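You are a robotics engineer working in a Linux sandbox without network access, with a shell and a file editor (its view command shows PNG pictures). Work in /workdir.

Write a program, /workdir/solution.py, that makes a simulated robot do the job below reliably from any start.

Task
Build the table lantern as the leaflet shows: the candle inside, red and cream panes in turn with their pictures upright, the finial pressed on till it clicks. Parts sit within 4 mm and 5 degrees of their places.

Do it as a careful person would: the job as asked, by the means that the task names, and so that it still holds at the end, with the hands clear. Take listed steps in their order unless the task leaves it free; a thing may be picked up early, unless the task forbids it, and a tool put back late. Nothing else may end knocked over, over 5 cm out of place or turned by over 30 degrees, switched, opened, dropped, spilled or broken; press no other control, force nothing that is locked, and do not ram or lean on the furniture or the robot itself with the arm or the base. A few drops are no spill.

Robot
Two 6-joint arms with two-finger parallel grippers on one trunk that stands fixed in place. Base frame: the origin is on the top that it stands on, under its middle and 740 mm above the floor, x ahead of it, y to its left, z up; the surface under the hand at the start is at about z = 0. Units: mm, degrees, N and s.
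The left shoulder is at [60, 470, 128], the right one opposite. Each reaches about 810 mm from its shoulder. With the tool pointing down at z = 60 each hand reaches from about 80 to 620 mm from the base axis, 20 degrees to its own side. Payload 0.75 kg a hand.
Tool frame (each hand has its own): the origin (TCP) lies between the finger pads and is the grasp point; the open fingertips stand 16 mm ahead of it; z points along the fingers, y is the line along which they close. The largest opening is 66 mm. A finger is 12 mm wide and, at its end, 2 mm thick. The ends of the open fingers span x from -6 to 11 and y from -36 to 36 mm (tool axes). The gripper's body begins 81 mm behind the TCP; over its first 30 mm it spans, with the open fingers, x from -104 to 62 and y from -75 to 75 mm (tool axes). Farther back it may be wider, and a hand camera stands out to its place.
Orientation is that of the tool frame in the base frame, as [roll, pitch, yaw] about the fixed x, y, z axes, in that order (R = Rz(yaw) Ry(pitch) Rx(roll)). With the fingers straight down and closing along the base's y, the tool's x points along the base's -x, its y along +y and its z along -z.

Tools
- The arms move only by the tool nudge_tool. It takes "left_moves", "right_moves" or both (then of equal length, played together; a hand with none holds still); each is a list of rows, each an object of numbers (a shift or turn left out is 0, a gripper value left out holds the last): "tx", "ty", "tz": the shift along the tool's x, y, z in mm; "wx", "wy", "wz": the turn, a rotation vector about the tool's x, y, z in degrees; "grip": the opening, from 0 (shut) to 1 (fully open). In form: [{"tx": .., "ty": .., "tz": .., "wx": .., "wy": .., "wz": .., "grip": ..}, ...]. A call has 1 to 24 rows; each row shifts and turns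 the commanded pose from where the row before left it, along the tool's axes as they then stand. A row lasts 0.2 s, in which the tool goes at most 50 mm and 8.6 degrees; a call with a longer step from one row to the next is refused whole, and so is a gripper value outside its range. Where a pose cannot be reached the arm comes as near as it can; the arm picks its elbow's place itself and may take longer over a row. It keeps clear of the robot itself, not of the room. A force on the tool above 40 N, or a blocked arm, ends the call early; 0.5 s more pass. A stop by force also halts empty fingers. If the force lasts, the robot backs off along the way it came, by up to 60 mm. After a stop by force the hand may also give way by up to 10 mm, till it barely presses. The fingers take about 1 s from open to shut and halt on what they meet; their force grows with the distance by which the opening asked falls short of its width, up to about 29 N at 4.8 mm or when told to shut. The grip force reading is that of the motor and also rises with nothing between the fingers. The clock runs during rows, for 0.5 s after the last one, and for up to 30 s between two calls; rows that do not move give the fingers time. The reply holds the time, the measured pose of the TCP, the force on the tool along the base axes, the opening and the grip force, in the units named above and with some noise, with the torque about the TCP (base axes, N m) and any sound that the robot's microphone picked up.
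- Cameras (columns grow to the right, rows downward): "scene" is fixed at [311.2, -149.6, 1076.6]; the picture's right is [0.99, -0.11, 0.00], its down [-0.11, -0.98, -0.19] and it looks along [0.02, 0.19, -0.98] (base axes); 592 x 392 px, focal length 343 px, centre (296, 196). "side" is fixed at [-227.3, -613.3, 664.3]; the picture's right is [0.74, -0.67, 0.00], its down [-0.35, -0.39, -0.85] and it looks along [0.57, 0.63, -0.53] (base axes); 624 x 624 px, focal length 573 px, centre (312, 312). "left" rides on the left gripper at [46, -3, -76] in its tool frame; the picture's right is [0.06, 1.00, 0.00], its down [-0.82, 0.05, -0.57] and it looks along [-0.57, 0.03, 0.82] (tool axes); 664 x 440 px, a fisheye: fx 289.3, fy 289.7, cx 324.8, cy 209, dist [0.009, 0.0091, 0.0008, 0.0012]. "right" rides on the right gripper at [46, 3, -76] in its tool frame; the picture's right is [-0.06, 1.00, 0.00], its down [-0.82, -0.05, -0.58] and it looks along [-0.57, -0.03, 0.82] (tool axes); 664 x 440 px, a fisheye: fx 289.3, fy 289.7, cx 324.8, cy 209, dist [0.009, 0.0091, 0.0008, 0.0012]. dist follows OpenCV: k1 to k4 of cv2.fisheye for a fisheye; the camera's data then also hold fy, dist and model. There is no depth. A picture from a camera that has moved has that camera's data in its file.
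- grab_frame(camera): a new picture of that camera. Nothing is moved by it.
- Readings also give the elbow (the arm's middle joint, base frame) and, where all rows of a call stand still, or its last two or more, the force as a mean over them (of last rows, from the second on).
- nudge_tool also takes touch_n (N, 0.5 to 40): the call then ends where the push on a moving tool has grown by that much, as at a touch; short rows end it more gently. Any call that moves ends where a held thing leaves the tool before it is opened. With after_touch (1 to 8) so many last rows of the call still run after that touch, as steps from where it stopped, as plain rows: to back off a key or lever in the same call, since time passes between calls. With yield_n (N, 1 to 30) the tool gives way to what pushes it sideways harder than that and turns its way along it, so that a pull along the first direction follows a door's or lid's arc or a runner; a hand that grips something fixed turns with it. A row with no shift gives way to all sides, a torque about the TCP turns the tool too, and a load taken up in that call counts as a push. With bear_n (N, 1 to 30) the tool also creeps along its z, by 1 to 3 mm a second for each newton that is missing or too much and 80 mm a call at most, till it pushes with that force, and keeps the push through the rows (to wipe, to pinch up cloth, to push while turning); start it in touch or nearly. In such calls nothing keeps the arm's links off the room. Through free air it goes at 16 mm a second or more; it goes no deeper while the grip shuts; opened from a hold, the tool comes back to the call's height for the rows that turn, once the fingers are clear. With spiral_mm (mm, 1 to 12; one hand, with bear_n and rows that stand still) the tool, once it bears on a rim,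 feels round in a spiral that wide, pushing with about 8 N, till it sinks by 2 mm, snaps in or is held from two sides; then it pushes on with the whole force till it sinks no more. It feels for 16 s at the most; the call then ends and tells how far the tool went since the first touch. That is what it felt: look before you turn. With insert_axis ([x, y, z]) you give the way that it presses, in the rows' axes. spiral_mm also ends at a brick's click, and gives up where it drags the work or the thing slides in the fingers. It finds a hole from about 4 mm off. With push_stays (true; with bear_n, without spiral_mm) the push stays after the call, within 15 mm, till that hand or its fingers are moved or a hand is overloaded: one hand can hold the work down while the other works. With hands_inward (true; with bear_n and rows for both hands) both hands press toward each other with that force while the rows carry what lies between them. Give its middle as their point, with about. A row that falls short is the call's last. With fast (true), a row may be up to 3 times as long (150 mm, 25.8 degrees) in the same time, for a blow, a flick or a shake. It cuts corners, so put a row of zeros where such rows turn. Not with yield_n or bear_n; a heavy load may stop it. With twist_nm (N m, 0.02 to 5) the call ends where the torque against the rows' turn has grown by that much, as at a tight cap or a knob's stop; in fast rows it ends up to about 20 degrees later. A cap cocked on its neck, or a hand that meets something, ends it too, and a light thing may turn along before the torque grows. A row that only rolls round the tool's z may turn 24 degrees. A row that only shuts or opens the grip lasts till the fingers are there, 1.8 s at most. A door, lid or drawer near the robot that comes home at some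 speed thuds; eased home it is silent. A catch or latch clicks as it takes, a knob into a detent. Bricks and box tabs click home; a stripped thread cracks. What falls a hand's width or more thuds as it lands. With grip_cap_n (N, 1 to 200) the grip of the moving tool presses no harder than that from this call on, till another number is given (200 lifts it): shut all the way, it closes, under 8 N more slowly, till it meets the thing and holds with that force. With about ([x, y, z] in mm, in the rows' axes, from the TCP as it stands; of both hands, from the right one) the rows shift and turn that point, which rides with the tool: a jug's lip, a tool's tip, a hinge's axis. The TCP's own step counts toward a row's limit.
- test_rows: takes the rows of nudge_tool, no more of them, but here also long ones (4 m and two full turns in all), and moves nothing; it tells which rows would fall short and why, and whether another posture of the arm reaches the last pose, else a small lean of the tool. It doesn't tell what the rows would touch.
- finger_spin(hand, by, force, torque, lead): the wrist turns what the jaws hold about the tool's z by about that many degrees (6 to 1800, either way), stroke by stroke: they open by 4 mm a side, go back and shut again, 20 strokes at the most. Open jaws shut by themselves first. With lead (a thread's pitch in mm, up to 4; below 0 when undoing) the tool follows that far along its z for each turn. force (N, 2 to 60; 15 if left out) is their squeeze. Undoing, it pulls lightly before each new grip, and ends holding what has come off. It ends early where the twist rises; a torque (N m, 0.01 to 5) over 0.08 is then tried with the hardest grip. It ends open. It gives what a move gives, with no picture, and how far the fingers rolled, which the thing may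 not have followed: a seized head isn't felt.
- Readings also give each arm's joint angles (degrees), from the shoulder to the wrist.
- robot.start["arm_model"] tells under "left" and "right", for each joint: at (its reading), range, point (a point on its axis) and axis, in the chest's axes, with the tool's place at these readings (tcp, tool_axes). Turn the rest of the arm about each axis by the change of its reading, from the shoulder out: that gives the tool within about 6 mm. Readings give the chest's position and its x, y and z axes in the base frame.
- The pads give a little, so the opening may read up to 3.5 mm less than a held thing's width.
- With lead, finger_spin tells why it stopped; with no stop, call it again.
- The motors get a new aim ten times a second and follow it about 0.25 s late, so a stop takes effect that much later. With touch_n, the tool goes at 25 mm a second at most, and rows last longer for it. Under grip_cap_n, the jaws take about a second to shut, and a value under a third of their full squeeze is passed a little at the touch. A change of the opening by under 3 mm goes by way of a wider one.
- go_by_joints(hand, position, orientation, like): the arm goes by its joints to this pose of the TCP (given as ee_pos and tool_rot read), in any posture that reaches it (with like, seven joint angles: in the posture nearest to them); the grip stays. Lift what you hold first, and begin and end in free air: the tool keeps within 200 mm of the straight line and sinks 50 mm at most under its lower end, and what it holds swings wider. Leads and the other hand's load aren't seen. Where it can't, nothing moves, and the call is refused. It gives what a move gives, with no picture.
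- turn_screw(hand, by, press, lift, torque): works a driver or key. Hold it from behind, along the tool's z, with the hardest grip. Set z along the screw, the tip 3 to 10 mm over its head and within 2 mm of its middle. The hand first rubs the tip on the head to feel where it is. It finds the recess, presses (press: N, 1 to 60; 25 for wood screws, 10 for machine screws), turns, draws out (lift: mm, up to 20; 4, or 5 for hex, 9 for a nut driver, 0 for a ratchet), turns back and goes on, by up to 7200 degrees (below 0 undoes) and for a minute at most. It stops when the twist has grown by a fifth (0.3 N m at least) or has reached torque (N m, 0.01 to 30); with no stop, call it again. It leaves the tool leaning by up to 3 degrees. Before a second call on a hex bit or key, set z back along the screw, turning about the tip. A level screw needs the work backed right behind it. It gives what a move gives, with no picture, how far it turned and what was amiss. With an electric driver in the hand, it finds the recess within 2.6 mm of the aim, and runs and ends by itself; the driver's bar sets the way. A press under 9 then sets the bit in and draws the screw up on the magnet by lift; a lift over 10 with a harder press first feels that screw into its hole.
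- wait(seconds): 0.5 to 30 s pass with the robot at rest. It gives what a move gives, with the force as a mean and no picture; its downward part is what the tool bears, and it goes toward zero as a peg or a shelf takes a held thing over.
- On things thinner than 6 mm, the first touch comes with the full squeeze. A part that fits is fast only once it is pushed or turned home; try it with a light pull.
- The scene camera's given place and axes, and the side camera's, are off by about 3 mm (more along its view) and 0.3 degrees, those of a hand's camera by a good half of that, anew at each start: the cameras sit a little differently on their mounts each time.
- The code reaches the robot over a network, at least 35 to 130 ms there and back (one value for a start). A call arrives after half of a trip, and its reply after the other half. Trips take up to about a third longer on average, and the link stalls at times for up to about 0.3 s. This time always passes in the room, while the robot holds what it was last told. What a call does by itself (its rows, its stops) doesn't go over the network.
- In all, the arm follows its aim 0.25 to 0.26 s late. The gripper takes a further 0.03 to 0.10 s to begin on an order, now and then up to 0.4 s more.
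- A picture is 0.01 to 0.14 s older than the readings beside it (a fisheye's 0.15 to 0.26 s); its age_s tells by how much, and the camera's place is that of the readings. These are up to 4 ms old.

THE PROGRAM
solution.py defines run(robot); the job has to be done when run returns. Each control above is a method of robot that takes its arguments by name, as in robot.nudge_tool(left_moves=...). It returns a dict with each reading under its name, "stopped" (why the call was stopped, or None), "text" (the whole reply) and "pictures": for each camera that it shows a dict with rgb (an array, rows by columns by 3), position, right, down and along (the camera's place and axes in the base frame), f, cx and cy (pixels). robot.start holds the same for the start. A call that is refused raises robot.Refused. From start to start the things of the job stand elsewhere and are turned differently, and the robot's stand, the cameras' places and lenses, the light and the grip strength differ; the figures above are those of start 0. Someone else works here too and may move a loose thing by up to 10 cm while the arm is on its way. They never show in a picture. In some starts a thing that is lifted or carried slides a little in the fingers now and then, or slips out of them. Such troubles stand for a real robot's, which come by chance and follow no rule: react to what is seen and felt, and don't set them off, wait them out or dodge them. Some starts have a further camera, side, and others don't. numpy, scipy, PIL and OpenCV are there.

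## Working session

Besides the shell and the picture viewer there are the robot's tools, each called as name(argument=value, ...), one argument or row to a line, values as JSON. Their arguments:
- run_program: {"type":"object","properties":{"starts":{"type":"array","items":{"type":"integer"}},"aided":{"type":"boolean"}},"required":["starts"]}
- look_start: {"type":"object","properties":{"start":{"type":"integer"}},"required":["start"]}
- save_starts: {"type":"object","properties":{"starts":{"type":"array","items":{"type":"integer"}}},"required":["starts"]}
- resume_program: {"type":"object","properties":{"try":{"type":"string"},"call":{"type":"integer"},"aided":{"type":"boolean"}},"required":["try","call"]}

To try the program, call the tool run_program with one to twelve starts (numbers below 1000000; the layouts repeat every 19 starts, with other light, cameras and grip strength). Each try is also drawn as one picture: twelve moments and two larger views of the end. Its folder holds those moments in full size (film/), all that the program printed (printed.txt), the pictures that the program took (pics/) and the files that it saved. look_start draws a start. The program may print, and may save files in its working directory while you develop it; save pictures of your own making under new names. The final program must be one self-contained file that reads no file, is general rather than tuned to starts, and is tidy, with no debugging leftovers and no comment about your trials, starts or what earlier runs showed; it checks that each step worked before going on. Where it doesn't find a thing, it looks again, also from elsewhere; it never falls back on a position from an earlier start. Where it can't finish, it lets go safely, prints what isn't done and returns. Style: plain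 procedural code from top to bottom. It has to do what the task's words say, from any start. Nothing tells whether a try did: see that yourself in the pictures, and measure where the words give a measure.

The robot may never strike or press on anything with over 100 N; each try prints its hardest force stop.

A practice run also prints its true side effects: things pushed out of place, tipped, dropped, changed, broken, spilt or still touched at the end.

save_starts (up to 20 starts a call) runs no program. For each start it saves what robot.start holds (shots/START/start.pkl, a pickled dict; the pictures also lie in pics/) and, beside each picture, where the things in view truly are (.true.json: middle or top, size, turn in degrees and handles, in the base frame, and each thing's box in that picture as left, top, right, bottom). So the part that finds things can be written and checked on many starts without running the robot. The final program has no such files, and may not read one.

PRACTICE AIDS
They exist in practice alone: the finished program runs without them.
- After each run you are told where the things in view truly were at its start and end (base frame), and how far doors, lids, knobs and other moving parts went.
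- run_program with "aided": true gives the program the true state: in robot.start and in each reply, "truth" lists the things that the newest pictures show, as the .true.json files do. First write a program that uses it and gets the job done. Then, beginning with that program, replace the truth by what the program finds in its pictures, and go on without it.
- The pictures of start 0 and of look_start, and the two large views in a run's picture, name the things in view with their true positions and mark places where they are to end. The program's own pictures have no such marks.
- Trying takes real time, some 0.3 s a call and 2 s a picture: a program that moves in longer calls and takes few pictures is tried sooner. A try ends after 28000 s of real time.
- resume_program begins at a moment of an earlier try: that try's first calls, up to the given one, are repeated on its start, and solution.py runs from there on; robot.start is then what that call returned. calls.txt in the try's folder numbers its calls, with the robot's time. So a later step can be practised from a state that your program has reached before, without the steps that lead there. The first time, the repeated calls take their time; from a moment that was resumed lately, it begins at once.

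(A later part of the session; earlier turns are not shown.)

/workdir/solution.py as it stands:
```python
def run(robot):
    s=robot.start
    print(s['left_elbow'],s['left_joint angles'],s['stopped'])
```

View /workdir/v/a.png

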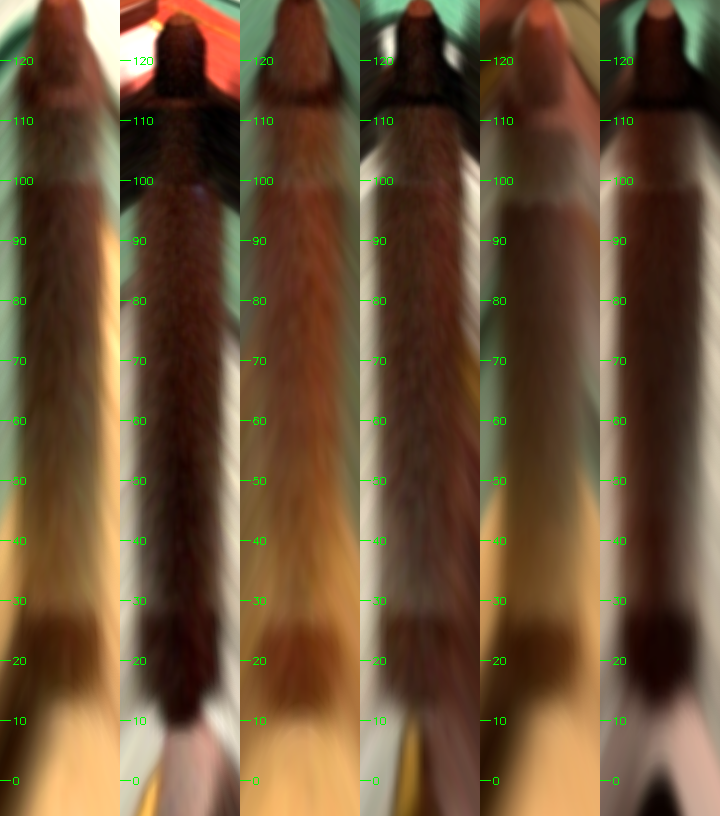

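```bash
cd /workdir && wc -l src/* && cat mk.py ed.py && cat src/a_geom.py src/b_cam.py src/c_fit.py
```

```text
  108 src/a_geom.py
   68 src/b_cam.py
  174 src/c_fit.py
  166 src/d_parts.py
   72 src/e_kin.py
  206 src/f_arm.py
  105 src/g_find.py
  147 src/h_room.py
  198 src/i_plan.py
  193 src/j_look.py
  376 src/k_job.py
 1813 total
import sys,glob
fs=sorted(glob.glob('/workdir/src/[a-y]_*.py'))
src=''.join(open(f).read() for f in fs)
open('/workdir/core.py','w').write(src)
if len(sys.argv)>1: open('/workdir/solution.py','w').write(src+''.join(open(a).read() for a in sys.argv[1:]))
def sub(f,a,b,n=1):
    f=f if '/' in f or '.' in f else __import__('glob').glob('/workdir/src/%s_*.py'%f)[0]
    s=open(f).read(); assert s.count(a)>=1,(f,a); open(f,'w').write(s.replace(a,b) if n==0 else s.replace(a,b,n))
def redef(f,name,new):
    "replace a top-level def"
    import re
    f=__import__('glob').glob('/workdir/src/%s_*.py'%f)[0];s=open(f).read()
    m=re.search(r'^def %s\(.*?(?=^\S|\Z)'%name,s[0:],re.S|re.M); 
    i=s.index('def %s('%name); j=re.compile(r'^[^\s]',re.M).search(s,i+4); j=j.start() if j else len(s)
    open(f,'w').write(s[:i]+(new.strip('\n')+'\n\n\n' if new else '')+s[j:])
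"""Builds the table lantern: candle, red panes, cream panes, posts, roof, finial.

Poses are 4 x 4 matrices in mm; small motions are 6-vectors of a shift (mm) and a
rotation vector (degrees). A part's own frame has its origin in the middle of its foot.
"""
import cv2
import numpy as np
from scipy import ndimage
from scipy.spatial import ConvexHull
from scipy.spatial.transform import Rotation

inv = np.linalg.inv
norm = np.linalg.norm
DEG = np.pi / 180


# ---------------------------------------------------------------- poses

def pose(shift=(0, 0, 0), turn=(0, 0, 0)):
    T = np.eye(4)
    T[:3, :3] = cv2.Rodrigues(np.array(turn, float) * DEG)[0]
    T[:3, 3] = shift
    return T


def flat(x, y, z=0.0, yaw=0.0):
    return pose((x, y, z), (0, 0, yaw))


def from_axes(axes, origin):
    u, _, v = np.linalg.svd(np.array(axes, float).T)
    T = pose(origin)
    T[:3, :3] = u @ v
    return T


def turn_of(R):
    return Rotation.from_matrix(R[:3, :3]).as_rotvec(degrees=True)


def motion(T):
    return np.r_[T[:3, 3], turn_of(T)]


def gap(A, B):
    """The shift and turn, in base axes, that take pose B to pose A."""
    return np.r_[A[:3, 3] - B[:3, 3], turn_of(A[:3, :3] @ B[:3, :3].T)]


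def moved(T, d):
    """Pose T shifted and turned about its own origin by d, in base axes."""
    out = pose(T[:3, 3] + d[:3], d[3:])
    out[:3, :3] = out[:3, :3] @ T[:3, :3]
    return out


def raised(T, dz):
    return pose((0, 0, dz)) @ T


def turned(T, yaw):
    return T @ flat(0, 0, 0, yaw)


def apply(T, points):
    return np.asarray(points, float) @ T[:3, :3].T + T[:3, 3]


def yaw_of(T):
    return np.arctan2(T[1, 0], T[0, 0]) / DEG


def lean_of(T):
    return np.arccos(np.clip(T[2, 2], -1, 1)) / DEG


def wrap(angle, period=360.0):
    return (angle + period / 2) % period - period / 2


def ring(radius, z, count=6, first=0.0):
    a = (first + np.arange(count) * 360.0 / count) * DEG
    return np.c_[radius * np.cos(a), radius * np.sin(a), np.full(count, float(z))]


def box(x0, x1, y0, y1, z0, z1):
    return np.array([(x, y, z) for x in (x0, x1) for y in (y0, y1) for z in (z0, z1)], float)


def solid(corners):
    """The planes (normal, offset) of a convex body."""
    return np.unique(ConvexHull(corners).equations.round(5), axis=0)


def hidden(eye, points, bodies):
    """Which points have one of the bodies, each (planes, pose), between them and the eye."""
    out = np.zeros(len(points), bool)
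    for planes, T in bodies:
        planes = planes @ inv(T)
        start = planes[:, :3] @ eye + planes[:, 3]
        rate = (points - eye) @ planes[:, :3].T
        t = -start / np.where(np.abs(rate) < 1e-9, 1e-9, rate)
        enter = np.where(rate < 0, t, 0).max(1)
        leave = np.where(rate >= 0, t, 1).min(1)
        out |= (enter < leave) & (enter < 1)
    return out


# ---------------------------------------------------------------- cameras

GAMMA = 2.2


def make_view(picture):
    """A picture with its lens and its camera's pose as given."""
    light = cv2.GaussianBlur((np.asarray(picture['rgb'], np.float32) / 255) ** GAMMA, (0, 0), 0.6)
    view = dict(T=from_axes([picture['right'], picture['down'], picture['along']], picture['position']),
                f=np.array([picture['f'], picture.get('fy', picture['f'])], float),
                centre=np.array([picture['cx'], picture['cy']], float),
                fisheye=picture.get('model') == 'fisheye', dist=np.array(picture.get('dist', [0.0] * 4), float),
                light=light, rgb=255 * light ** (1 / GAMMA), blocks=[])
    return view


def bent(view, angle):
    k, a2 = view['dist'], angle * angle
    return 1 + a2 * (k[0] + a2 * (k[1] + a2 * (k[2] + a2 * k[3])))


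def project(view, points):
    X = (points - view['T'][:3, 3]) @ view['T'][:3, :3]
    if view['fisheye']:
        r = np.hypot(X[..., 0], X[..., 1]) + 1e-9
        angle = np.arctan2(r, X[..., 2])
        scale = angle * bent(view, angle) / r
    else:
        scale = 1 / np.maximum(X[..., 2], 1e-3)
    return X[..., :2] * scale[..., None] * view['f'] + view['centre']


def rays(view, pixels):
    xy = (np.asarray(pixels, float) - view['centre']) / view['f']
    r = norm(xy, axis=-1) + 1e-9
    angle = r if view['fisheye'] else np.arctan(r)
    if view['fisheye']:
        for _ in range(6):
            angle = r / bent(view, angle)
    d = np.concatenate([xy * (np.sin(angle) / r)[..., None], np.cos(angle)[..., None]], -1)
    return d @ view['T'][:3, :3].T


def on_level(view, pixels, z):
    d = rays(view, pixels)
    return view['T'][:3, 3] + d * ((z - view['T'][2, 3]) / np.minimum(d[..., 2], -1e-3))[..., None]


def in_picture(view, pixels, margin=4):
    rows, columns = view['rgb'].shape[:2]
    inside = ((pixels > margin) & (pixels < (columns - 1 - margin, rows - 1 - margin))).all(-1)
    if view['fisheye']:
        inside &= norm(pixels - view['centre'], axis=-1) < 0.49 * columns - margin
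    return inside


def in_sight(view, points, bodies=()):
    return in_picture(view, project(view, points)) & ~hidden(view['T'][:3, 3], points, view['blocks'] + list(bodies))


def sample(image, pixels):
    shape = pixels.shape[:-1]
    grid = pixels.reshape(-1, 2).astype(np.float32)
    grid = np.concatenate([grid, np.zeros((-len(grid) % 1000 or 1000, 2), np.float32)]).reshape(-1, 1000, 2)
    values = cv2.remap(image, grid, None, cv2.INTER_LINEAR, borderMode=cv2.BORDER_REPLICATE)
    return values.reshape((-1,) + image.shape[2:])[:int(np.prod(shape))].reshape(shape + image.shape[2:])


# ---------------------------------------------------------------- fitting outlines to pictures
# An outline is a function of the eye's place in the part's frame. It gives the visible edges as
# rows of nine numbers: a point, the edge's direction there, and a direction towards its darker
# side (zero where either side may be the darker).

def edge_line(a, b, dark=(0, 0, 0), step=2.5, trim=1.5):
    a, b = np.array(a, float), np.array(b, float)
    length = norm(b - a)
    count = max(1, int(round((length - 2 * trim) / step)) + 1)
    at = np.linspace(trim, length - trim, count) if count > 1 else np.array([length / 2])
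    along = (b - a) / length
    return np.c_[a + at[:, None] * along, np.tile(np.r_[along, dark], (count, 1))]


def edge_circle(radius, z, count, dark=0.0):
    """dark is 1 where the outside is the darker, -1 where the inside is."""
    out = ring(1, 0, count)
    return np.c_[ring(radius, z, count), ring(1, 0, count, 90), dark * out]


def placed_edges(T, edges):
    R = T[:3, :3].T
    return np.c_[apply(T, edges[:, :3]), edges[:, 3:6] @ R, edges[:, 6:9] @ R]


def visible_edges(view, outline, T, bodies):
    edges = outline(apply(inv(T), view['T'][:3, 3]))
    return edges[in_sight(view, apply(T, edges[:, :3]), bodies)]


def drawn_edges(view, edges, T):
    """Pixels of the edges, their normals in the picture, and the sign of the step in brightness."""
    edges = placed_edges(T, edges)
    pixels = project(view, edges[:, :3])
    along = project(view, edges[:, :3] + 0.2 * edges[:, 3:6]) - pixels
    normal = np.c_[-along[:, 1], along[:, 0]] / (norm(along, axis=1)[:, None] + 1e-9)
    dark = project(view, edges[:, :3] + 0.2 * edges[:, 6:9]) - pixels
    return pixels, normal, -np.sign((dark * normal).sum(1).round(6))


def edge_profiles(view, pixels, normal, sign, reach):
    """How clear an edge there is at each half pixel along the normals, from 0 to 1."""
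    offsets = np.arange(-2 * np.ceil(reach) - 2, 2 * np.ceil(reach) + 3) / 2
    across = np.c_[normal[:, 1], -normal[:, 0]]
    line = pixels[:, None] + offsets[None, :, None] * normal[:, None]
    light = sum(sample(view['light'], line + k * across[:, None]) for k in (-1, 0, 1)) / 3
    step = light[:, 2:] - light[:, :-2]
    size = np.where(sign[:, None] * step.sum(2) < 0, 0.0, norm(step, axis=2))
    colour = 255 * light ** (1 / GAMMA)
    contrast = norm(colour[:, 2:] - colour[:, :-2], axis=2)
    level = 3.0 + 0.07 * colour[:, 1:-1].mean(2)
    return offsets[1:-1], size, contrast ** 2 / (contrast ** 2 + level ** 2)


def nearest_edges(view, pixels, normal, sign, reach):
    """Offset along the normal and clearness of the best edge within reach of each pixel."""
    offsets, size, clear = edge_profiles(view, pixels, normal, sign, reach)
    peak = (size[:, 1:-1] >= size[:, :-2]) & (size[:, 1:-1] > size[:, 2:])
    worth = peak * clear[:, 1:-1] * np.exp(-0.5 * (offsets[1:-1] / (0.8 * reach)) ** 2)
    k, rows = worth.argmax(1) + 1, np.arange(len(pixels))
    a, b, c = size[rows, k - 1], size[rows, k], size[rows, k + 1]
    fine = np.clip(0.5 * (c - a) / np.maximum(2 * b - a - c, 1e-6), -0.5, 0.5)
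    found = worth.max(1) > 0
    return offsets[k] + 0.5 * fine, np.where(found & (clear[rows, k] > 0.25), clear[rows, k], 0.0)


def pixel_rates(view, edges, T, normal):
    """How far each edge moves along its normal for each of six small motions of the part."""
    points = apply(T, edges[:, :3])
    here = project(view, points)
    slope = np.stack([((project(view, points + 0.1 * e) - here) * normal).sum(1) / 0.1 for e in np.eye(3)], 1)
    return np.c_[slope, np.cross(points - T[:3, 3], slope) * DEG]


def ridge_maps(view):
    """For each of twelve directions, how clear an edge across it each pixel has, plain and signed."""
    if 'ridges' not in view:
        rgb = cv2.GaussianBlur(view['rgb'], (0, 0), 0.5)
        gx, gy = cv2.Sobel(rgb, -1, 1, 0, scale=0.125), cv2.Sobel(rgb, -1, 0, 1, scale=0.125)
        xx, xy, yy = (gx * gx).sum(2), (gx * gy).sum(2), (gy * gy).sum(2)
        level = (4.0 + 0.08 * rgb.mean(2)) ** 2
        plain, rising, falling = [], [], []
        for a in np.arange(12) * 15 * DEG:
            c, s = np.float32(np.cos(a)), np.float32(np.sin(a))
            across = c * c * xx + 2 * c * s * xy + s * s * yy
            clear = np.maximum(across - 2 * (xx + yy - across), 0) / (xx + yy + level)
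            up = c * gx.sum(2) + s * gy.sum(2) > 0
            plain.append(clear)
            rising.append(clear * up)
            falling.append(clear * ~up)
        view['ridges'] = np.array([falling, plain, rising], np.float32)
    return view['ridges']


def edge_scores(view, pixels, normal, sign):
    """Mean clearness of edges for many tries at once; pixels is tries by edges by 2."""
    maps = ridge_maps(view)
    k = np.round(np.arctan2(normal[:, 1], normal[:, 0]) / DEG / 15).astype(int) % 24
    kind = (np.where(k < 12, sign, -sign) + 1).astype(int)
    column = np.clip(pixels[..., 0] + 0.5, 0, maps.shape[3] - 1).astype(int)
    row = np.clip(pixels[..., 1] + 0.5, 0, maps.shape[2] - 1).astype(int)
    return maps[kind, k % 12, row, column].mean(-1)


def rough_poses(view, outline, T, spread, bodies, keep=4, tries=6000):
    """The best few of many poses around T. The columns of spread are motions of one sigma."""
    edges = visible_edges(view, outline, T, bodies)
    if len(edges) < 12:
        return [T]
    edges = edges[np.linspace(0, len(edges) - 1, min(len(edges), 160)).astype(int)]
    pixels, normal, sign = drawn_edges(view, edges, T)
    rate = np.stack([pixel_rates(view, edges, T, np.tile(e, (len(edges), 1))) @ spread for e in np.eye(2)], 1)
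    sizes, axes = np.linalg.eigh(np.einsum('nak,nal->kl', rate, rate) / len(edges))
    finer = axes * np.minimum(1, 1.5 / np.sqrt(np.maximum(sizes, 1e-9)))
    random = np.random.default_rng(0)
    z = random.standard_normal((tries, spread.shape[1])) * 1.2
    z[0] = 0
    for width in (2.0, 1.0, 0.5, 0.0):
        score = edge_scores(view, pixels + np.einsum('nak,tk->tna', rate, z), normal, sign)
        z = z[np.argsort(-(score - 0.004 * (z * z).sum(1)))]
        if width:
            z = np.r_[z[:60], np.repeat(z[:60], 25, 0) + width * random.standard_normal((1500, len(sizes))) @ finer.T]
    best = []
    for candidate in z[:600]:
        if all(norm(rate @ (candidate - other), axis=1).mean() > 2.5 for other in best):
            best.append(candidate)
            if len(best) == keep:
                break
    return [moved(T, spread @ b) for b in best]


def refine(views, outline, T, prior, spread, bodies, reaches=(3.5, 2.5, 1.8, 1.5)):
    """Pulls the outline onto the pictures' edges. Gives the pose, the share of edges met and more."""
    z = np.linalg.lstsq(spread, gap(T, prior), rcond=None)[0]
    result = dict(T=T, share=0.0, count=0, score=0.0, spread=spread)
    for reach in reaches:
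        rates, offsets, clear = [], [], []
        for view in views:
            edges = visible_edges(view, outline, T, bodies)
            if len(edges):
                pixels, normal, sign = drawn_edges(view, edges, T)
                offset, clearness = nearest_edges(view, pixels, normal, sign, reach)
                rates.append(pixel_rates(view, edges, T, normal) @ spread)
                offsets.append(offset)
                clear.append(clearness)
        if sum(map(len, offsets)) < 8:
            return result
        rates, offsets, clear = np.concatenate(rates), np.concatenate(offsets), np.concatenate(clear)
        step = np.zeros(len(z))
        for cut in (1.3 * reach, reach, 0.8 * reach):
            weight = clear * np.maximum(1 - ((offsets - rates @ step) / cut) ** 2, 0) ** 2
            knowledge = (rates.T * weight) @ rates + np.eye(len(z))
            step = np.linalg.solve(knowledge, (rates.T * weight) @ offsets - z)
        z = z + step
        T = moved(prior, spread @ z)
    met = clear * np.exp(-0.5 * ((offsets - rates @ step) / 0.7) ** 2)
    return dict(T=T, share=(met > 0.25).mean(), count=len(met), score=met.mean() - 0.004 * z @ z,
                spread=spread @ np.linalg.cholesky(inv(knowledge)))


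def fit(views, outline, T, spread, bodies=(), search=True):
    """The pose near T at which the outline best meets the pictures' edges."""
    starts = [T] + (rough_poses(views[0], outline, T, spread, bodies) if search else [])
    return max((refine(views, outline, start, T, spread, bodies) for start in starts), key=lambda r: r['score'])


def spread_of(shift, turn, T=None, about=None):
    """Motions of one sigma of the part at T: shifts along the base axes, turns about a point."""
    spread = np.diag(np.r_[np.broadcast_to(shift, 3), np.broadcast_to(turn, 3)].astype(float))
    if about is not None:
        spread[:3, 3:] = np.cross(spread[3:, 3:].T * DEG, T[:3, 3] - about).T
    return spread
```

```bash
cd /workdir && cat src/d_parts.py src/e_kin.py src/f_arm.py
```

```text
# ---------------------------------------------------------------- the parts' shapes

DECK = 26.0
PLINTH_RADIUS, FLANGE_RADIUS, FLANGE_TOP = 82.0, 88.0, 8.0
HOLE_RING, HOLE_RADIUS, WELL_RADIUS = 66.0, 4.9, 20.0
SLOT_RING, SLOT_HALF_LENGTH, SLOT_HALF_WIDTH = 57.13, 25.6, 3.1
FLOOR = 10.0

FINGER = [solid([(9, -0.7, 17.5), (-3, -0.7, 17.5), (9, 3, 17.5), (-3, 3, 17.5),
                 (18, 0.5, -33), (-18, 0.5, -33), (18, 24, -31), (-18, 24, -31)]),
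          solid(np.r_[box(-18, 18, 0.5, 24, -34, -31), box(-29, 29, 3, 28, -56, -44), box(-29, 29, 3, 45, -80, -70)])]


def finger_bodies(tool, opening):
    sides = [tool @ np.diag([1, s, 1, 1]) @ pose((0, opening / 2, 0)) for s in (1, -1)]
    return [(piece, side) for side in sides for piece in FINGER]


def cavity_rims():
    """The rims of the slots, the holes and the well, each with a test for being inside it."""
    rims = []
    a, b = SLOT_HALF_WIDTH, SLOT_HALF_LENGTH
    slot = np.concatenate([edge_line((s * a, -b, 0), (s * a, b, 0), (-s, 0, 0)) for s in (1, -1)]
                          + [edge_line((-a, s * b, 0), (a, s * b, 0), (0, -s, 0), 1.2) for s in (1, -1)])
    for k in range(6):
        rims.append((flat(0, 0, DECK, 30 + 60 * k) @ flat(SLOT_RING, 0), slot,
                     lambda p: np.minimum(a - np.abs(p[:, 0]), b - np.abs(p[:, 1]))))
        rims.append((flat(0, 0, DECK, 60 * k) @ flat(HOLE_RING, 0), edge_circle(HOLE_RADIUS, 0, 14, -1),
                     lambda p: HOLE_RADIUS - norm(p[:, :2], axis=1)))
    rims.append((flat(0, 0, DECK), edge_circle(WELL_RADIUS, 0, 40, -1), lambda p: WELL_RADIUS - norm(p[:, :2], axis=1)))
    return rims


def prism_edges(radius, z, dark=0.0):
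    corners = ring(radius, z)
    return np.concatenate([edge_line(corners[k], corners[(k + 1) % 6], dark * ring(1, 0, 6, 30)[k], 3.5, 3) for k in range(6)])


RIMS = cavity_rims()
DECK_EDGES = prism_edges(PLINTH_RADIUS, DECK)
FOOT_EDGES = prism_edges(FLANGE_RADIUS, 0)


def plinth_outline(eye):
    """Rims count where a broad band of dark wall lies next to them."""
    edges = []
    clear = 0.009 * norm(eye - (0, 0, DECK))
    for T, rim, inside in RIMS:
        seen_from = apply(inv(T), eye)
        wall = np.ones(len(rim), bool)
        for depth in (0.15, clear):
            p = rim[:, :3] + depth * rim[:, 6:9]
            wall &= inside(p + (p - seen_from) * (DECK - FLOOR) / max(seen_from[2], 1.0)) < 0
        edges.append(placed_edges(T, rim[wall]))
    outward = np.cross(DECK_EDGES[:, 3:6], (0, 0, 1))
    slope = ((eye - DECK_EDGES[:, :3]) * outward).sum(1) / max(eye[2] - DECK, 1.0)
    flange = (FLANGE_RADIUS - PLINTH_RADIUS) * 0.866 + slope * (DECK - FLANGE_TOP)
    edges.append(DECK_EDGES[(flange < 0) | (slope * (DECK - FLANGE_TOP) > clear)])
    return np.concatenate(edges)


def turned_outline(profile, creases=(), dark=0.0, step=2.0):
    """The outline of a round part with this profile of (radius, height), from the foot up."""
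    profile = np.array([(0, profile[0][1])] + list(profile) + [(0, profile[-1][1])], float)
    runs = np.diff(profile, axis=0)
    normals = np.c_[runs[:, 1], -runs[:, 0]] / norm(runs, axis=1)[:, None]
    bodies = [(solid(np.r_[ring(max(r0 - 0.2, 0.1), z0 + 0.1, 20), ring(max(r1 - 0.2, 0.1), z1 - 0.1, 20)]), np.eye(4))
              for (r0, z0), (r1, z1) in zip(profile, profile[1:]) if z1 - z0 > 0.5]

    def outline(eye):
        edges = []
        bearing, distance = np.arctan2(eye[1], eye[0]), np.hypot(eye[0], eye[1]) + 1e-6
        for k in range(1, len(runs)):
            (r, z), (nr, nz) = profile[k], normals[k]
            if normals[k - 1, 0] * nz - normals[k - 1, 1] * nr > 0.05 and r > 2:
                circle = edge_circle(r, z, int(max(16, 7 * r / step)))
                out = np.cross(circle[:, 3:6], (0, 0, 1))
                facing = [((eye - circle[:, :3]) * (n[0] * out + (0, 0, n[1]))).sum(1) > 0 for n in normals[k - 1:k + 1]]
                rim = facing[0] != facing[1]
                circle[rim, 6:9] = dark * (normals[k - 1, 0] * out[rim] + (0, 0, normals[k - 1, 1])
                                           + nr * out[rim] + (0, 0, nz))
                edges.append(circle[rim | (facing[0] & facing[1] & (z in creases))])
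            cosine = (r * nr + (z - eye[2]) * nz) / (distance * max(nr, 1e-6))
            if abs(cosine) < 1 and norm(runs[k]) > 3:
                for a in bearing + np.arccos(cosine) * np.array([1, -1]):
                    out = np.array([np.cos(a), np.sin(a), 0])
                    edges.append(edge_line(r * out + (0, 0, z), profile[k + 1, 0] * out + (0, 0, profile[k + 1, 1]),
                                           dark * out, 1.5 * step, 1.0))
        edges = np.concatenate(edges)
        return edges[~hidden(eye, edges[:, :3], bodies)]

    return outline


def box_edges(corners, step):
    """The twelve edges of a box, each with the normals of the two faces that meet there."""
    middle, edges = corners.mean(0), []
    for i, a in enumerate(corners):
        for axis, bit in enumerate((4, 2, 1)):
            if not i & bit:
                faces = np.delete(np.diag(np.sign(a - middle)), axis, 0)
                edges.append((edge_line(a, corners[i | bit], -faces.sum(0), step, 1.0), faces))
    return edges


PANE_HEIGHT, PANE_HALF_WIDTH, PANE_HALF_THICKNESS = 112.9, 24.65, 2.4
PICTURE_HALF_WIDTH, PICTURE_FOOT, PICTURE_TOP = 20.9, 15.9, 108.35
PANE_CORNERS = box(-PANE_HALF_THICKNESS, PANE_HALF_THICKNESS, -PANE_HALF_WIDTH, PANE_HALF_WIDTH, 0, PANE_HEIGHT)
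PANE_EDGES = box_edges(PANE_CORNERS, 2.0)


def pane_outline(eye):
    edges = [line for line, faces in PANE_EDGES if ((faces @ (eye - line[0, :3])) > 0).sum() == 1]
    x, y = np.sign(eye[0]) * PANE_HALF_THICKNESS, PICTURE_HALF_WIDTH
    if abs(eye[0]) > 0.08 * norm(eye):
        edges += [edge_line((x, s * y, PICTURE_FOOT), (x, s * y, PICTURE_TOP), (0, s, 0), 3.0) for s in (1, -1)]
        edges += [edge_line((x, -y, z), (x, y, z), (0, 0, s), 1.5) for z, s in ((PICTURE_FOOT, -1), (PICTURE_TOP, 1))]
    return np.concatenate(edges)


POST_HEIGHT, PEG = 124.0, 12.0
POST_PROFILE = [(2.6, 0), (4.3, 4), (4.3, PEG), (6.5, PEG), (6.5, POST_HEIGHT - PEG), (4.3, POST_HEIGHT - PEG),
                (4.3, POST_HEIGHT - 4), (2.6, POST_HEIGHT)]
CANDLE_PROFILE = [(19, 0), (19, 56), (17.8, 57.5), (1.5, 57.5), (3.9, 64.6), (0.5, 75)]
FINIAL_PROFILE = [(12.8, 0), (12.8, 15), (10.5, 15.1), (5, 20), (8.9, 24.5), (8.9, 28), (0.6, 39)]
KNOB_PROFILE = [(17, 44), (17, 58), (2.6, 58), (2.6, 70), (1.5, 71)]
post_outline = turned_outline(POST_PROFILE, dark=-1.0, step=1.2)
candle_outline = turned_outline(CANDLE_PROFILE)
finial_outline = turned_outline(FINIAL_PROFILE, creases=(15, 28), step=1.2)
knob_outline = turned_outline(KNOB_PROFILE, creases=(58,))

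EAVE_RADIUS, EAVE_FOOT, EAVE_TOP, KNOB_TOP, PIN_TOP = 96.0, 14.0, 18.0, 58.0, 71.0
RIB_RADIUS, RIB_COURSE = 1.7, [(96, 19.1), (55.3, 27.0), (24, 41.7)]
RIB_LINES = np.concatenate([edge_line(a, b, step=3.5, trim=4) for foot, head in zip(RIB_COURSE, RIB_COURSE[1:])
                            for a, b in zip(ring(*foot), ring(*head))])
EAVE_EDGES = prism_edges(EAVE_RADIUS, EAVE_FOOT), prism_edges(EAVE_RADIUS, EAVE_TOP)
ROOF_COVER = [(solid(corners), np.eye(4)) for corners in (
    np.r_[ring(95, 14), ring(95, 17), ring(55, 25)], np.r_[ring(55, 25), ring(24, 39.5)], np.r_[ring(19, 44, 12), ring(19, 60, 12)])]


def roof_outline(eye):
    low, high = EAVE_EDGES
    outside = ((eye - high[:, :3]) * np.cross(high[:, 3:6], (0, 0, 1))).sum(1) > 0
    side = np.cross(RIB_LINES[:, 3:6], eye - RIB_LINES[:, :3])
    side /= norm(side, axis=1)[:, None]
    edges = np.concatenate([high[~outside], low[outside]]
                           + [np.c_[RIB_LINES[:, :3] + s * RIB_RADIUS * side, RIB_LINES[:, 3:6], -s * side] for s in (1, -1)])
    return np.r_[edges[~hidden(eye, edges[:, :3], ROOF_COVER)], knob_outline(eye)]


BAR_TOP, BAR_HALF_LENGTH = 19.0, 130.0
BARS = [(-105.0, 14.0), (0.0, 12.2), (90.0, 12.2)]
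BAR_EDGES = [edge for x, half in BARS
             for edge in box_edges(box(x - half, x + half, -BAR_HALF_LENGTH, BAR_HALF_LENGTH, 5, BAR_TOP), 4.0)]
BAR_BODIES = [solid(box(x - half + 0.5, x + half - 0.5, -129.5, 129.5, 4, BAR_TOP - 0.3)) for x, half in BARS]


def rack_outline(eye):
    edges = []
    for line, faces in BAR_EDGES:
        if faces[1, 2] > 0:
            side = faces[0] @ (eye - line[0, :3]) / norm(eye - line[:, :3], axis=1) ** 2
            edges.append(np.c_[line[:, :6], np.outer(side > 0, faces[0])][(side < 0) | (side > 6e-4)])
    return np.concatenate(edges)


# ---------------------------------------------------------------- the arms' kinematics

JOINTS = [0, 1, 3, 4, 5, 6]


def make_chain(start, side):
    model = start['arm_model'][side]
    chest = from_axes(start['chest axes'], start['chest position'])
    axes = np.array(model['axis'], float)[JOINTS] @ chest[:3, :3].T
    return dict(axes=axes / norm(axes, axis=1)[:, None], points=apply(chest, np.array(model['point'])[JOINTS]),
                at=np.array(model['at'], float)[JOINTS], range=np.array(model['range'], float)[JOINTS],
                tool=chest @ from_axes(model['tool_axes'], model['tcp']))


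def links(chain, q):
    """The tool's pose, and the joints' axes and points, at the joint angles q."""
    T, axes, points = np.eye(4), np.empty((6, 3)), np.empty((6, 3))
    for j in range(6):
        axes[j], points[j] = T[:3, :3] @ chain['axes'][j], T[:3, :3] @ chain['points'][j] + T[:3, 3]
        step = pose(turn=chain['axes'][j] * (q[j] - chain['at'][j]))
        step[:3, 3] = chain['points'][j] - step[:3, :3] @ chain['points'][j]
        T = T @ step
    return T @ chain['tool'], axes, points


def forward(chain, q):
    return links(chain, q)[0]


def joint_rates(chain, q, point=None):
    """The tool's pose, and the motion of a point on it for a degree of each joint."""
    T, axes, points = links(chain, q)
    point = T[:3, 3] if point is None else point
    return T, np.r_[np.cross(axes, point - points).T * DEG, axes.T]


def solve(chain, T, q):
    """The joint angles near q that put the tool at T, or None."""
    q = np.array(q, float)
    for _ in range(30):
        here, rates = joint_rates(chain, q)
        miss = gap(T, here)
        if np.abs(miss).max() < 2e-3:
            return q
        step = np.linalg.solve(rates.T @ rates + 1e-4 * np.eye(6), rates.T @ miss)
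        q += step / max(1, np.abs(step).max() / 20)
    return None


def grip_pose(position, yaw, pitch=0.0):
    """The tool pointing down, its camera behind it as seen along yaw, its tip pitched ahead."""
    return flat(*position, yaw) @ pose(turn=(0, 180 - pitch, 0))


def rows_between(A, B):
    """Rows from pose A to pose B, rounded as the robot rounds them, and the pose at which they end."""
    whole, start, rows = gap(B, A), A, []
    count = int(max(1, np.ceil(norm(whole[:3]) / 48), np.ceil(norm(whole[3:]) / 8.4)))
    for k in range(count):
        step = motion(inv(A) @ moved(start, whole * (k + 1) / count))
        step = np.r_[step[:3].round(1), step[3:].round(2)]
        rows.append(dict(zip(('tx', 'ty', 'tz', 'wx', 'wy', 'wz'), map(float, step))))
        A = A @ pose(step[:3], step[3:])
    return rows, A


def read_pose(reply, side):
    T = pose(reply[side + '_ee_pos'])
    T[:3, :3] = Rotation.from_euler('xyz', reply[side + '_tool_rot'], degrees=True).as_matrix()
    return T


# ---------------------------------------------------------------- where the hands truly are
# The joints' readings, the arms' feet and the hand cameras' mounts are all a little off. These
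# errors are estimated together with the places of the large things, from every picture of them.

SIDES = ('left', 'right')
ERRORS = {'left': slice(0, 18), 'right': slice(18, 36), 'plinth': slice(36, 39), 'rack': slice(39, 42), 'roof': slice(42, 45)}
ARM_DOUBT = [1.0, 0.7, 0.7, 2.2, 2.2, 2.5] + [1.3] * 3 + [0.2] * 3 + [1.5] * 3 + [0.3] * 3


def make_world(robot):
    world = dict(robot=robot, x=np.zeros(45), P=np.diag(np.array(ARM_DOUBT * 2 + [100.0] * 9) ** 2),
                 level={'plinth': 0.0, 'rack': 0.0, 'roof': TRAY_FLOOR}, known=set(), parts=[], tray=None, leaflet=None, sounds='')
    for side in SIDES:
        tool = read_pose(robot.start, side)
        world[side] = dict(chain=make_chain(robot.start, side), aim=tool, way=np.zeros(6), calibrated=False,
                           camera=inv(tool) @ make_view(robot.start['pictures'][side])['T'],
                           lag=np.array([[-0.2, -1.0, -0.45, -0.6, -0.3, -0.2], [0.2, 0.1, 0.45, 0.6, 0.3, 0.2]]))
    take_reply(world, robot.start)
    return world


def take_reply(world, reply):
    world['reply'] = reply
    world['sounds'] += str(reply.get('heard', ''))
    for side in SIDES:
        arm, tool = world[side], read_pose(reply, side)
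        angles = np.array(reply[side + '_joint angles'], float)[JOINTS]
        exact = solve(arm['chain'], tool, angles)
        arm['q'] = exact if exact is not None and np.abs(exact - angles).max() < 1.5 else angles
        arm['opening'] = reply[side + '_width']


def foot_error(world, side, x):
    foot = pose(world[side]['chain']['points'][0])
    return foot @ pose(x[12:15], x[15:18]) @ inv(foot)


def tool_pose(world, side, q=None, x=None):
    x = (world['x'] if x is None else x)[ERRORS[side]]
    q = world[side]['q'] if q is None else q
    return foot_error(world, side, x) @ forward(world[side]['chain'], q + x[:6])


def camera_mount(world, side, x=None):
    x = (world['x'] if x is None else x)[ERRORS[side]]
    return world[side]['camera'] @ pose(x[6:9], x[9:12])


def joints_for(world, side, T, near):
    """The joint readings at which the tool truly stands at T, or None."""
    x = world['x'][ERRORS[side]]
    q = solve(world[side]['chain'], inv(foot_error(world, side, x)) @ T, near + x[:6])
    return None if q is None else q - x[:6]


def thing_pose(world, name, x=None):
    a, b, yaw = (world['x'] if x is None else x)[ERRORS[name]]
    return flat(a, b, world['level'][name], yaw)


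def set_thing(world, name, T, shift, turn):
    k = ERRORS[name]
    world['x'][k] = T[0, 3], T[1, 3], yaw_of(T)
    world['P'][k, :] = world['P'][:, k] = 0
    world['P'][k, k] = np.diag([shift, shift, turn]) ** 2
    world['known'].add(name)


def loosen(world, name, shift, turn):
    """Allows for a thing having been nudged."""
    world['P'][ERRORS[name], ERRORS[name]] += np.diag([shift, shift, turn]) ** 2


def error_rates(world, view, point, x, name=None):
    """How a thing at the point seems to move in a hand's picture with each of the errors."""
    side = view['side']
    rates = np.zeros((6, len(x)))
    camera = tool_pose(world, side, view['q'], x) @ camera_mount(world, side, x)
    foot = pose(world[side]['chain']['points'][0])
    rigid = [np.block([[T[:3, :3], np.cross(T[:3, :3].T * DEG, point - T[:3, 3]).T], [np.zeros((3, 3)), T[:3, :3]]])
             for T in (camera, foot)]
    rates[:, ERRORS[side]] = -np.hstack([joint_rates(world[side]['chain'], view['q'] + x[ERRORS[side]][:6], point)[1]] + rigid)
    if name:
        rates[[0, 1, 5], np.arange(len(x))[ERRORS[name]]] = 1
    return rates


def unexplained(view, T):
    slack = spread_of(0.5, 0.25, T, view['T'][:3, 3])
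    return slack @ slack.T + np.diag([0.1] * 3 + [0.1] * 3) ** 2


def doubt(world, view, T, name=None, extra=np.zeros((6, 6))):
    """One-sigma motions by which a thing may seem out of its expected place T in a hand's picture."""
    rates = error_rates(world, view, T[:3, 3], world['x'], name)
    return np.linalg.cholesky(rates @ world['P'] @ rates.T + unexplained(view, T) + extra @ extra.T)


def learn(world, view, name, found):
    """Takes in that a hand's picture showed the named thing as found."""
    side, x = view['side'], world['x']
    in_camera = inv(view['T']) @ found['T']
    noise = 2 * found['spread'] @ found['spread'].T + unexplained(view, found['T'])
    for _ in range(3):
        seen = tool_pose(world, side, view['q'], x) @ camera_mount(world, side, x) @ in_camera
        rates = error_rates(world, view, seen[:3, 3], x, name)
        gain = world['P'] @ rates.T @ inv(rates @ world['P'] @ rates.T + noise)
        x = world['x'] + gain @ (gap(seen, thing_pose(world, name, x)) + rates @ (x - world['x']))
    P = world['P'] - gain @ rates @ world['P']
    world['x'], world['P'] = x, (P + P.T) / 2
    aim_view(world, view)
    found['T'] = view['T'] @ in_camera


def aim_view(world, view):
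    view['tool'] = tool_pose(world, view['side'], view['q'])
    view['T'] = view['tool'] @ camera_mount(world, view['side'])
    view['blocks'] = finger_bodies(view['tool'], view['opening'])


def hand_view(world, side):
    """A picture from a hand's camera once the arm has come to rest."""
    take_reply(world, world['robot'].wait(seconds=0.5))
    view = make_view(world['robot'].grab_frame(camera=side)['pictures'][side])
    view.update(side=side, q=world[side]['q'].copy(), opening=world[side]['opening'])
    aim_view(world, view)
    return view


# ---------------------------------------------------------------- moving
# A joint stays stuck till its aim is some way off, and then trails it by that much. arm['lag'] holds
# this lag for moving backwards and forwards; it is added to every aim and learned anew from each move.
LAG_LIMIT = np.array([0.5, 1.4, 1.0, 1.0, 0.7, 0.5])


def send(world, side, aims):
    """Plays the aims (poses in the terms of the readings). False if the robot stopped early."""
    arm, rows = world[side], []
    for aim in aims:
        more, arm['aim'] = rows_between(arm['aim'], aim)
        rows += more
    for k in range(0, len(rows), 24):
        reply = world['robot'].nudge_tool(**{side + '_moves': rows[k:k + 24]})
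        take_reply(world, reply)
        if reply['stopped']:
            arm['aim'] = read_pose(reply, side)
            return False
    return True


def set_grip(world, side, opening):
    rows = [dict(grip=float(np.clip(opening / 66.0, 0, 1))), dict(tx=0.0), dict(tx=0.0)]
    take_reply(world, world['robot'].nudge_tool(**{side + '_moves': rows}))


def drive(world, side, path, learning=True):
    """Moves the joints through the readings in path, with their lag made good."""
    arm = world[side]
    path = np.array([arm['q']] + list(path))
    way, turning_point, aims = np.zeros(6), path[0].copy(), []
    for q in path[1:]:
        change = q - turning_point
        moving = (np.abs(change) > 0.02) | (change * way > 0)
        way = np.where(moving, np.sign(change), way)
        turning_point = np.where(moving, q, turning_point)
        aim = turning_point + arm['lag'].mean(0) + way * (arm['lag'][1] - arm['lag'][0]) / 2
        aims.append(forward(arm['chain'], aim))
    arm['way'] = way
    if not send(world, side, aims):
        return False
    if learning and np.abs(path[-1] - arm['q']).max() > 4:
        arm['aim'] = forward(arm['chain'], arm['q'] + aim - path[-1])
        return False
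    for j in np.flatnonzero(way) if learning else []:
        k = int(way[j] > 0)
        stuck = way[j] * (arm['q'][j] - path[0, j]) < 0.03 and len(path) == 2
        arm['lag'][k, j] += np.clip(aim[j] - arm['q'][j] - arm['lag'][k, j], -1, 1) * (1.0 if stuck else 0.7)
    arm['lag'] = arm['lag'].mean(0) + np.outer([-1, 1], np.clip((arm['lag'][1] - arm['lag'][0]) / 2, 0.08, LAG_LIMIT))
    return True


def go_on(world, side, path):
    """Carries the last move on through the path. No joint turns back, so that its lag stays the same."""
    arm = world[side]
    aim = solve(arm['chain'], arm['aim'], arm['q'])
    changes = np.array(path) - arm['q']
    changes[(changes * arm['way'] < 0) & (np.abs(changes[-1]) < 0.2)] = 0
    return send(world, side, [forward(arm['chain'], aim + change) for change in changes])


def line_path(world, side, poses, stride=30.0, swing=6.0, start=None):
    """Joint readings along straight lines through the poses, or None if one is out of reach."""
    q = world[side]['q'] if start is None else start
    here, path = tool_pose(world, side, q), []
    for T in poses:
        d = gap(T, here)
        count = int(max(1, np.ceil(norm(d[:3]) / stride), np.ceil(norm(d[3:]) / swing)))
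        for k in range(count):
            q = joints_for(world, side, moved(here, d * (k + 1) / count), q)
            if q is None:
                return None
            path.append(q)
        here = T
    return path
```

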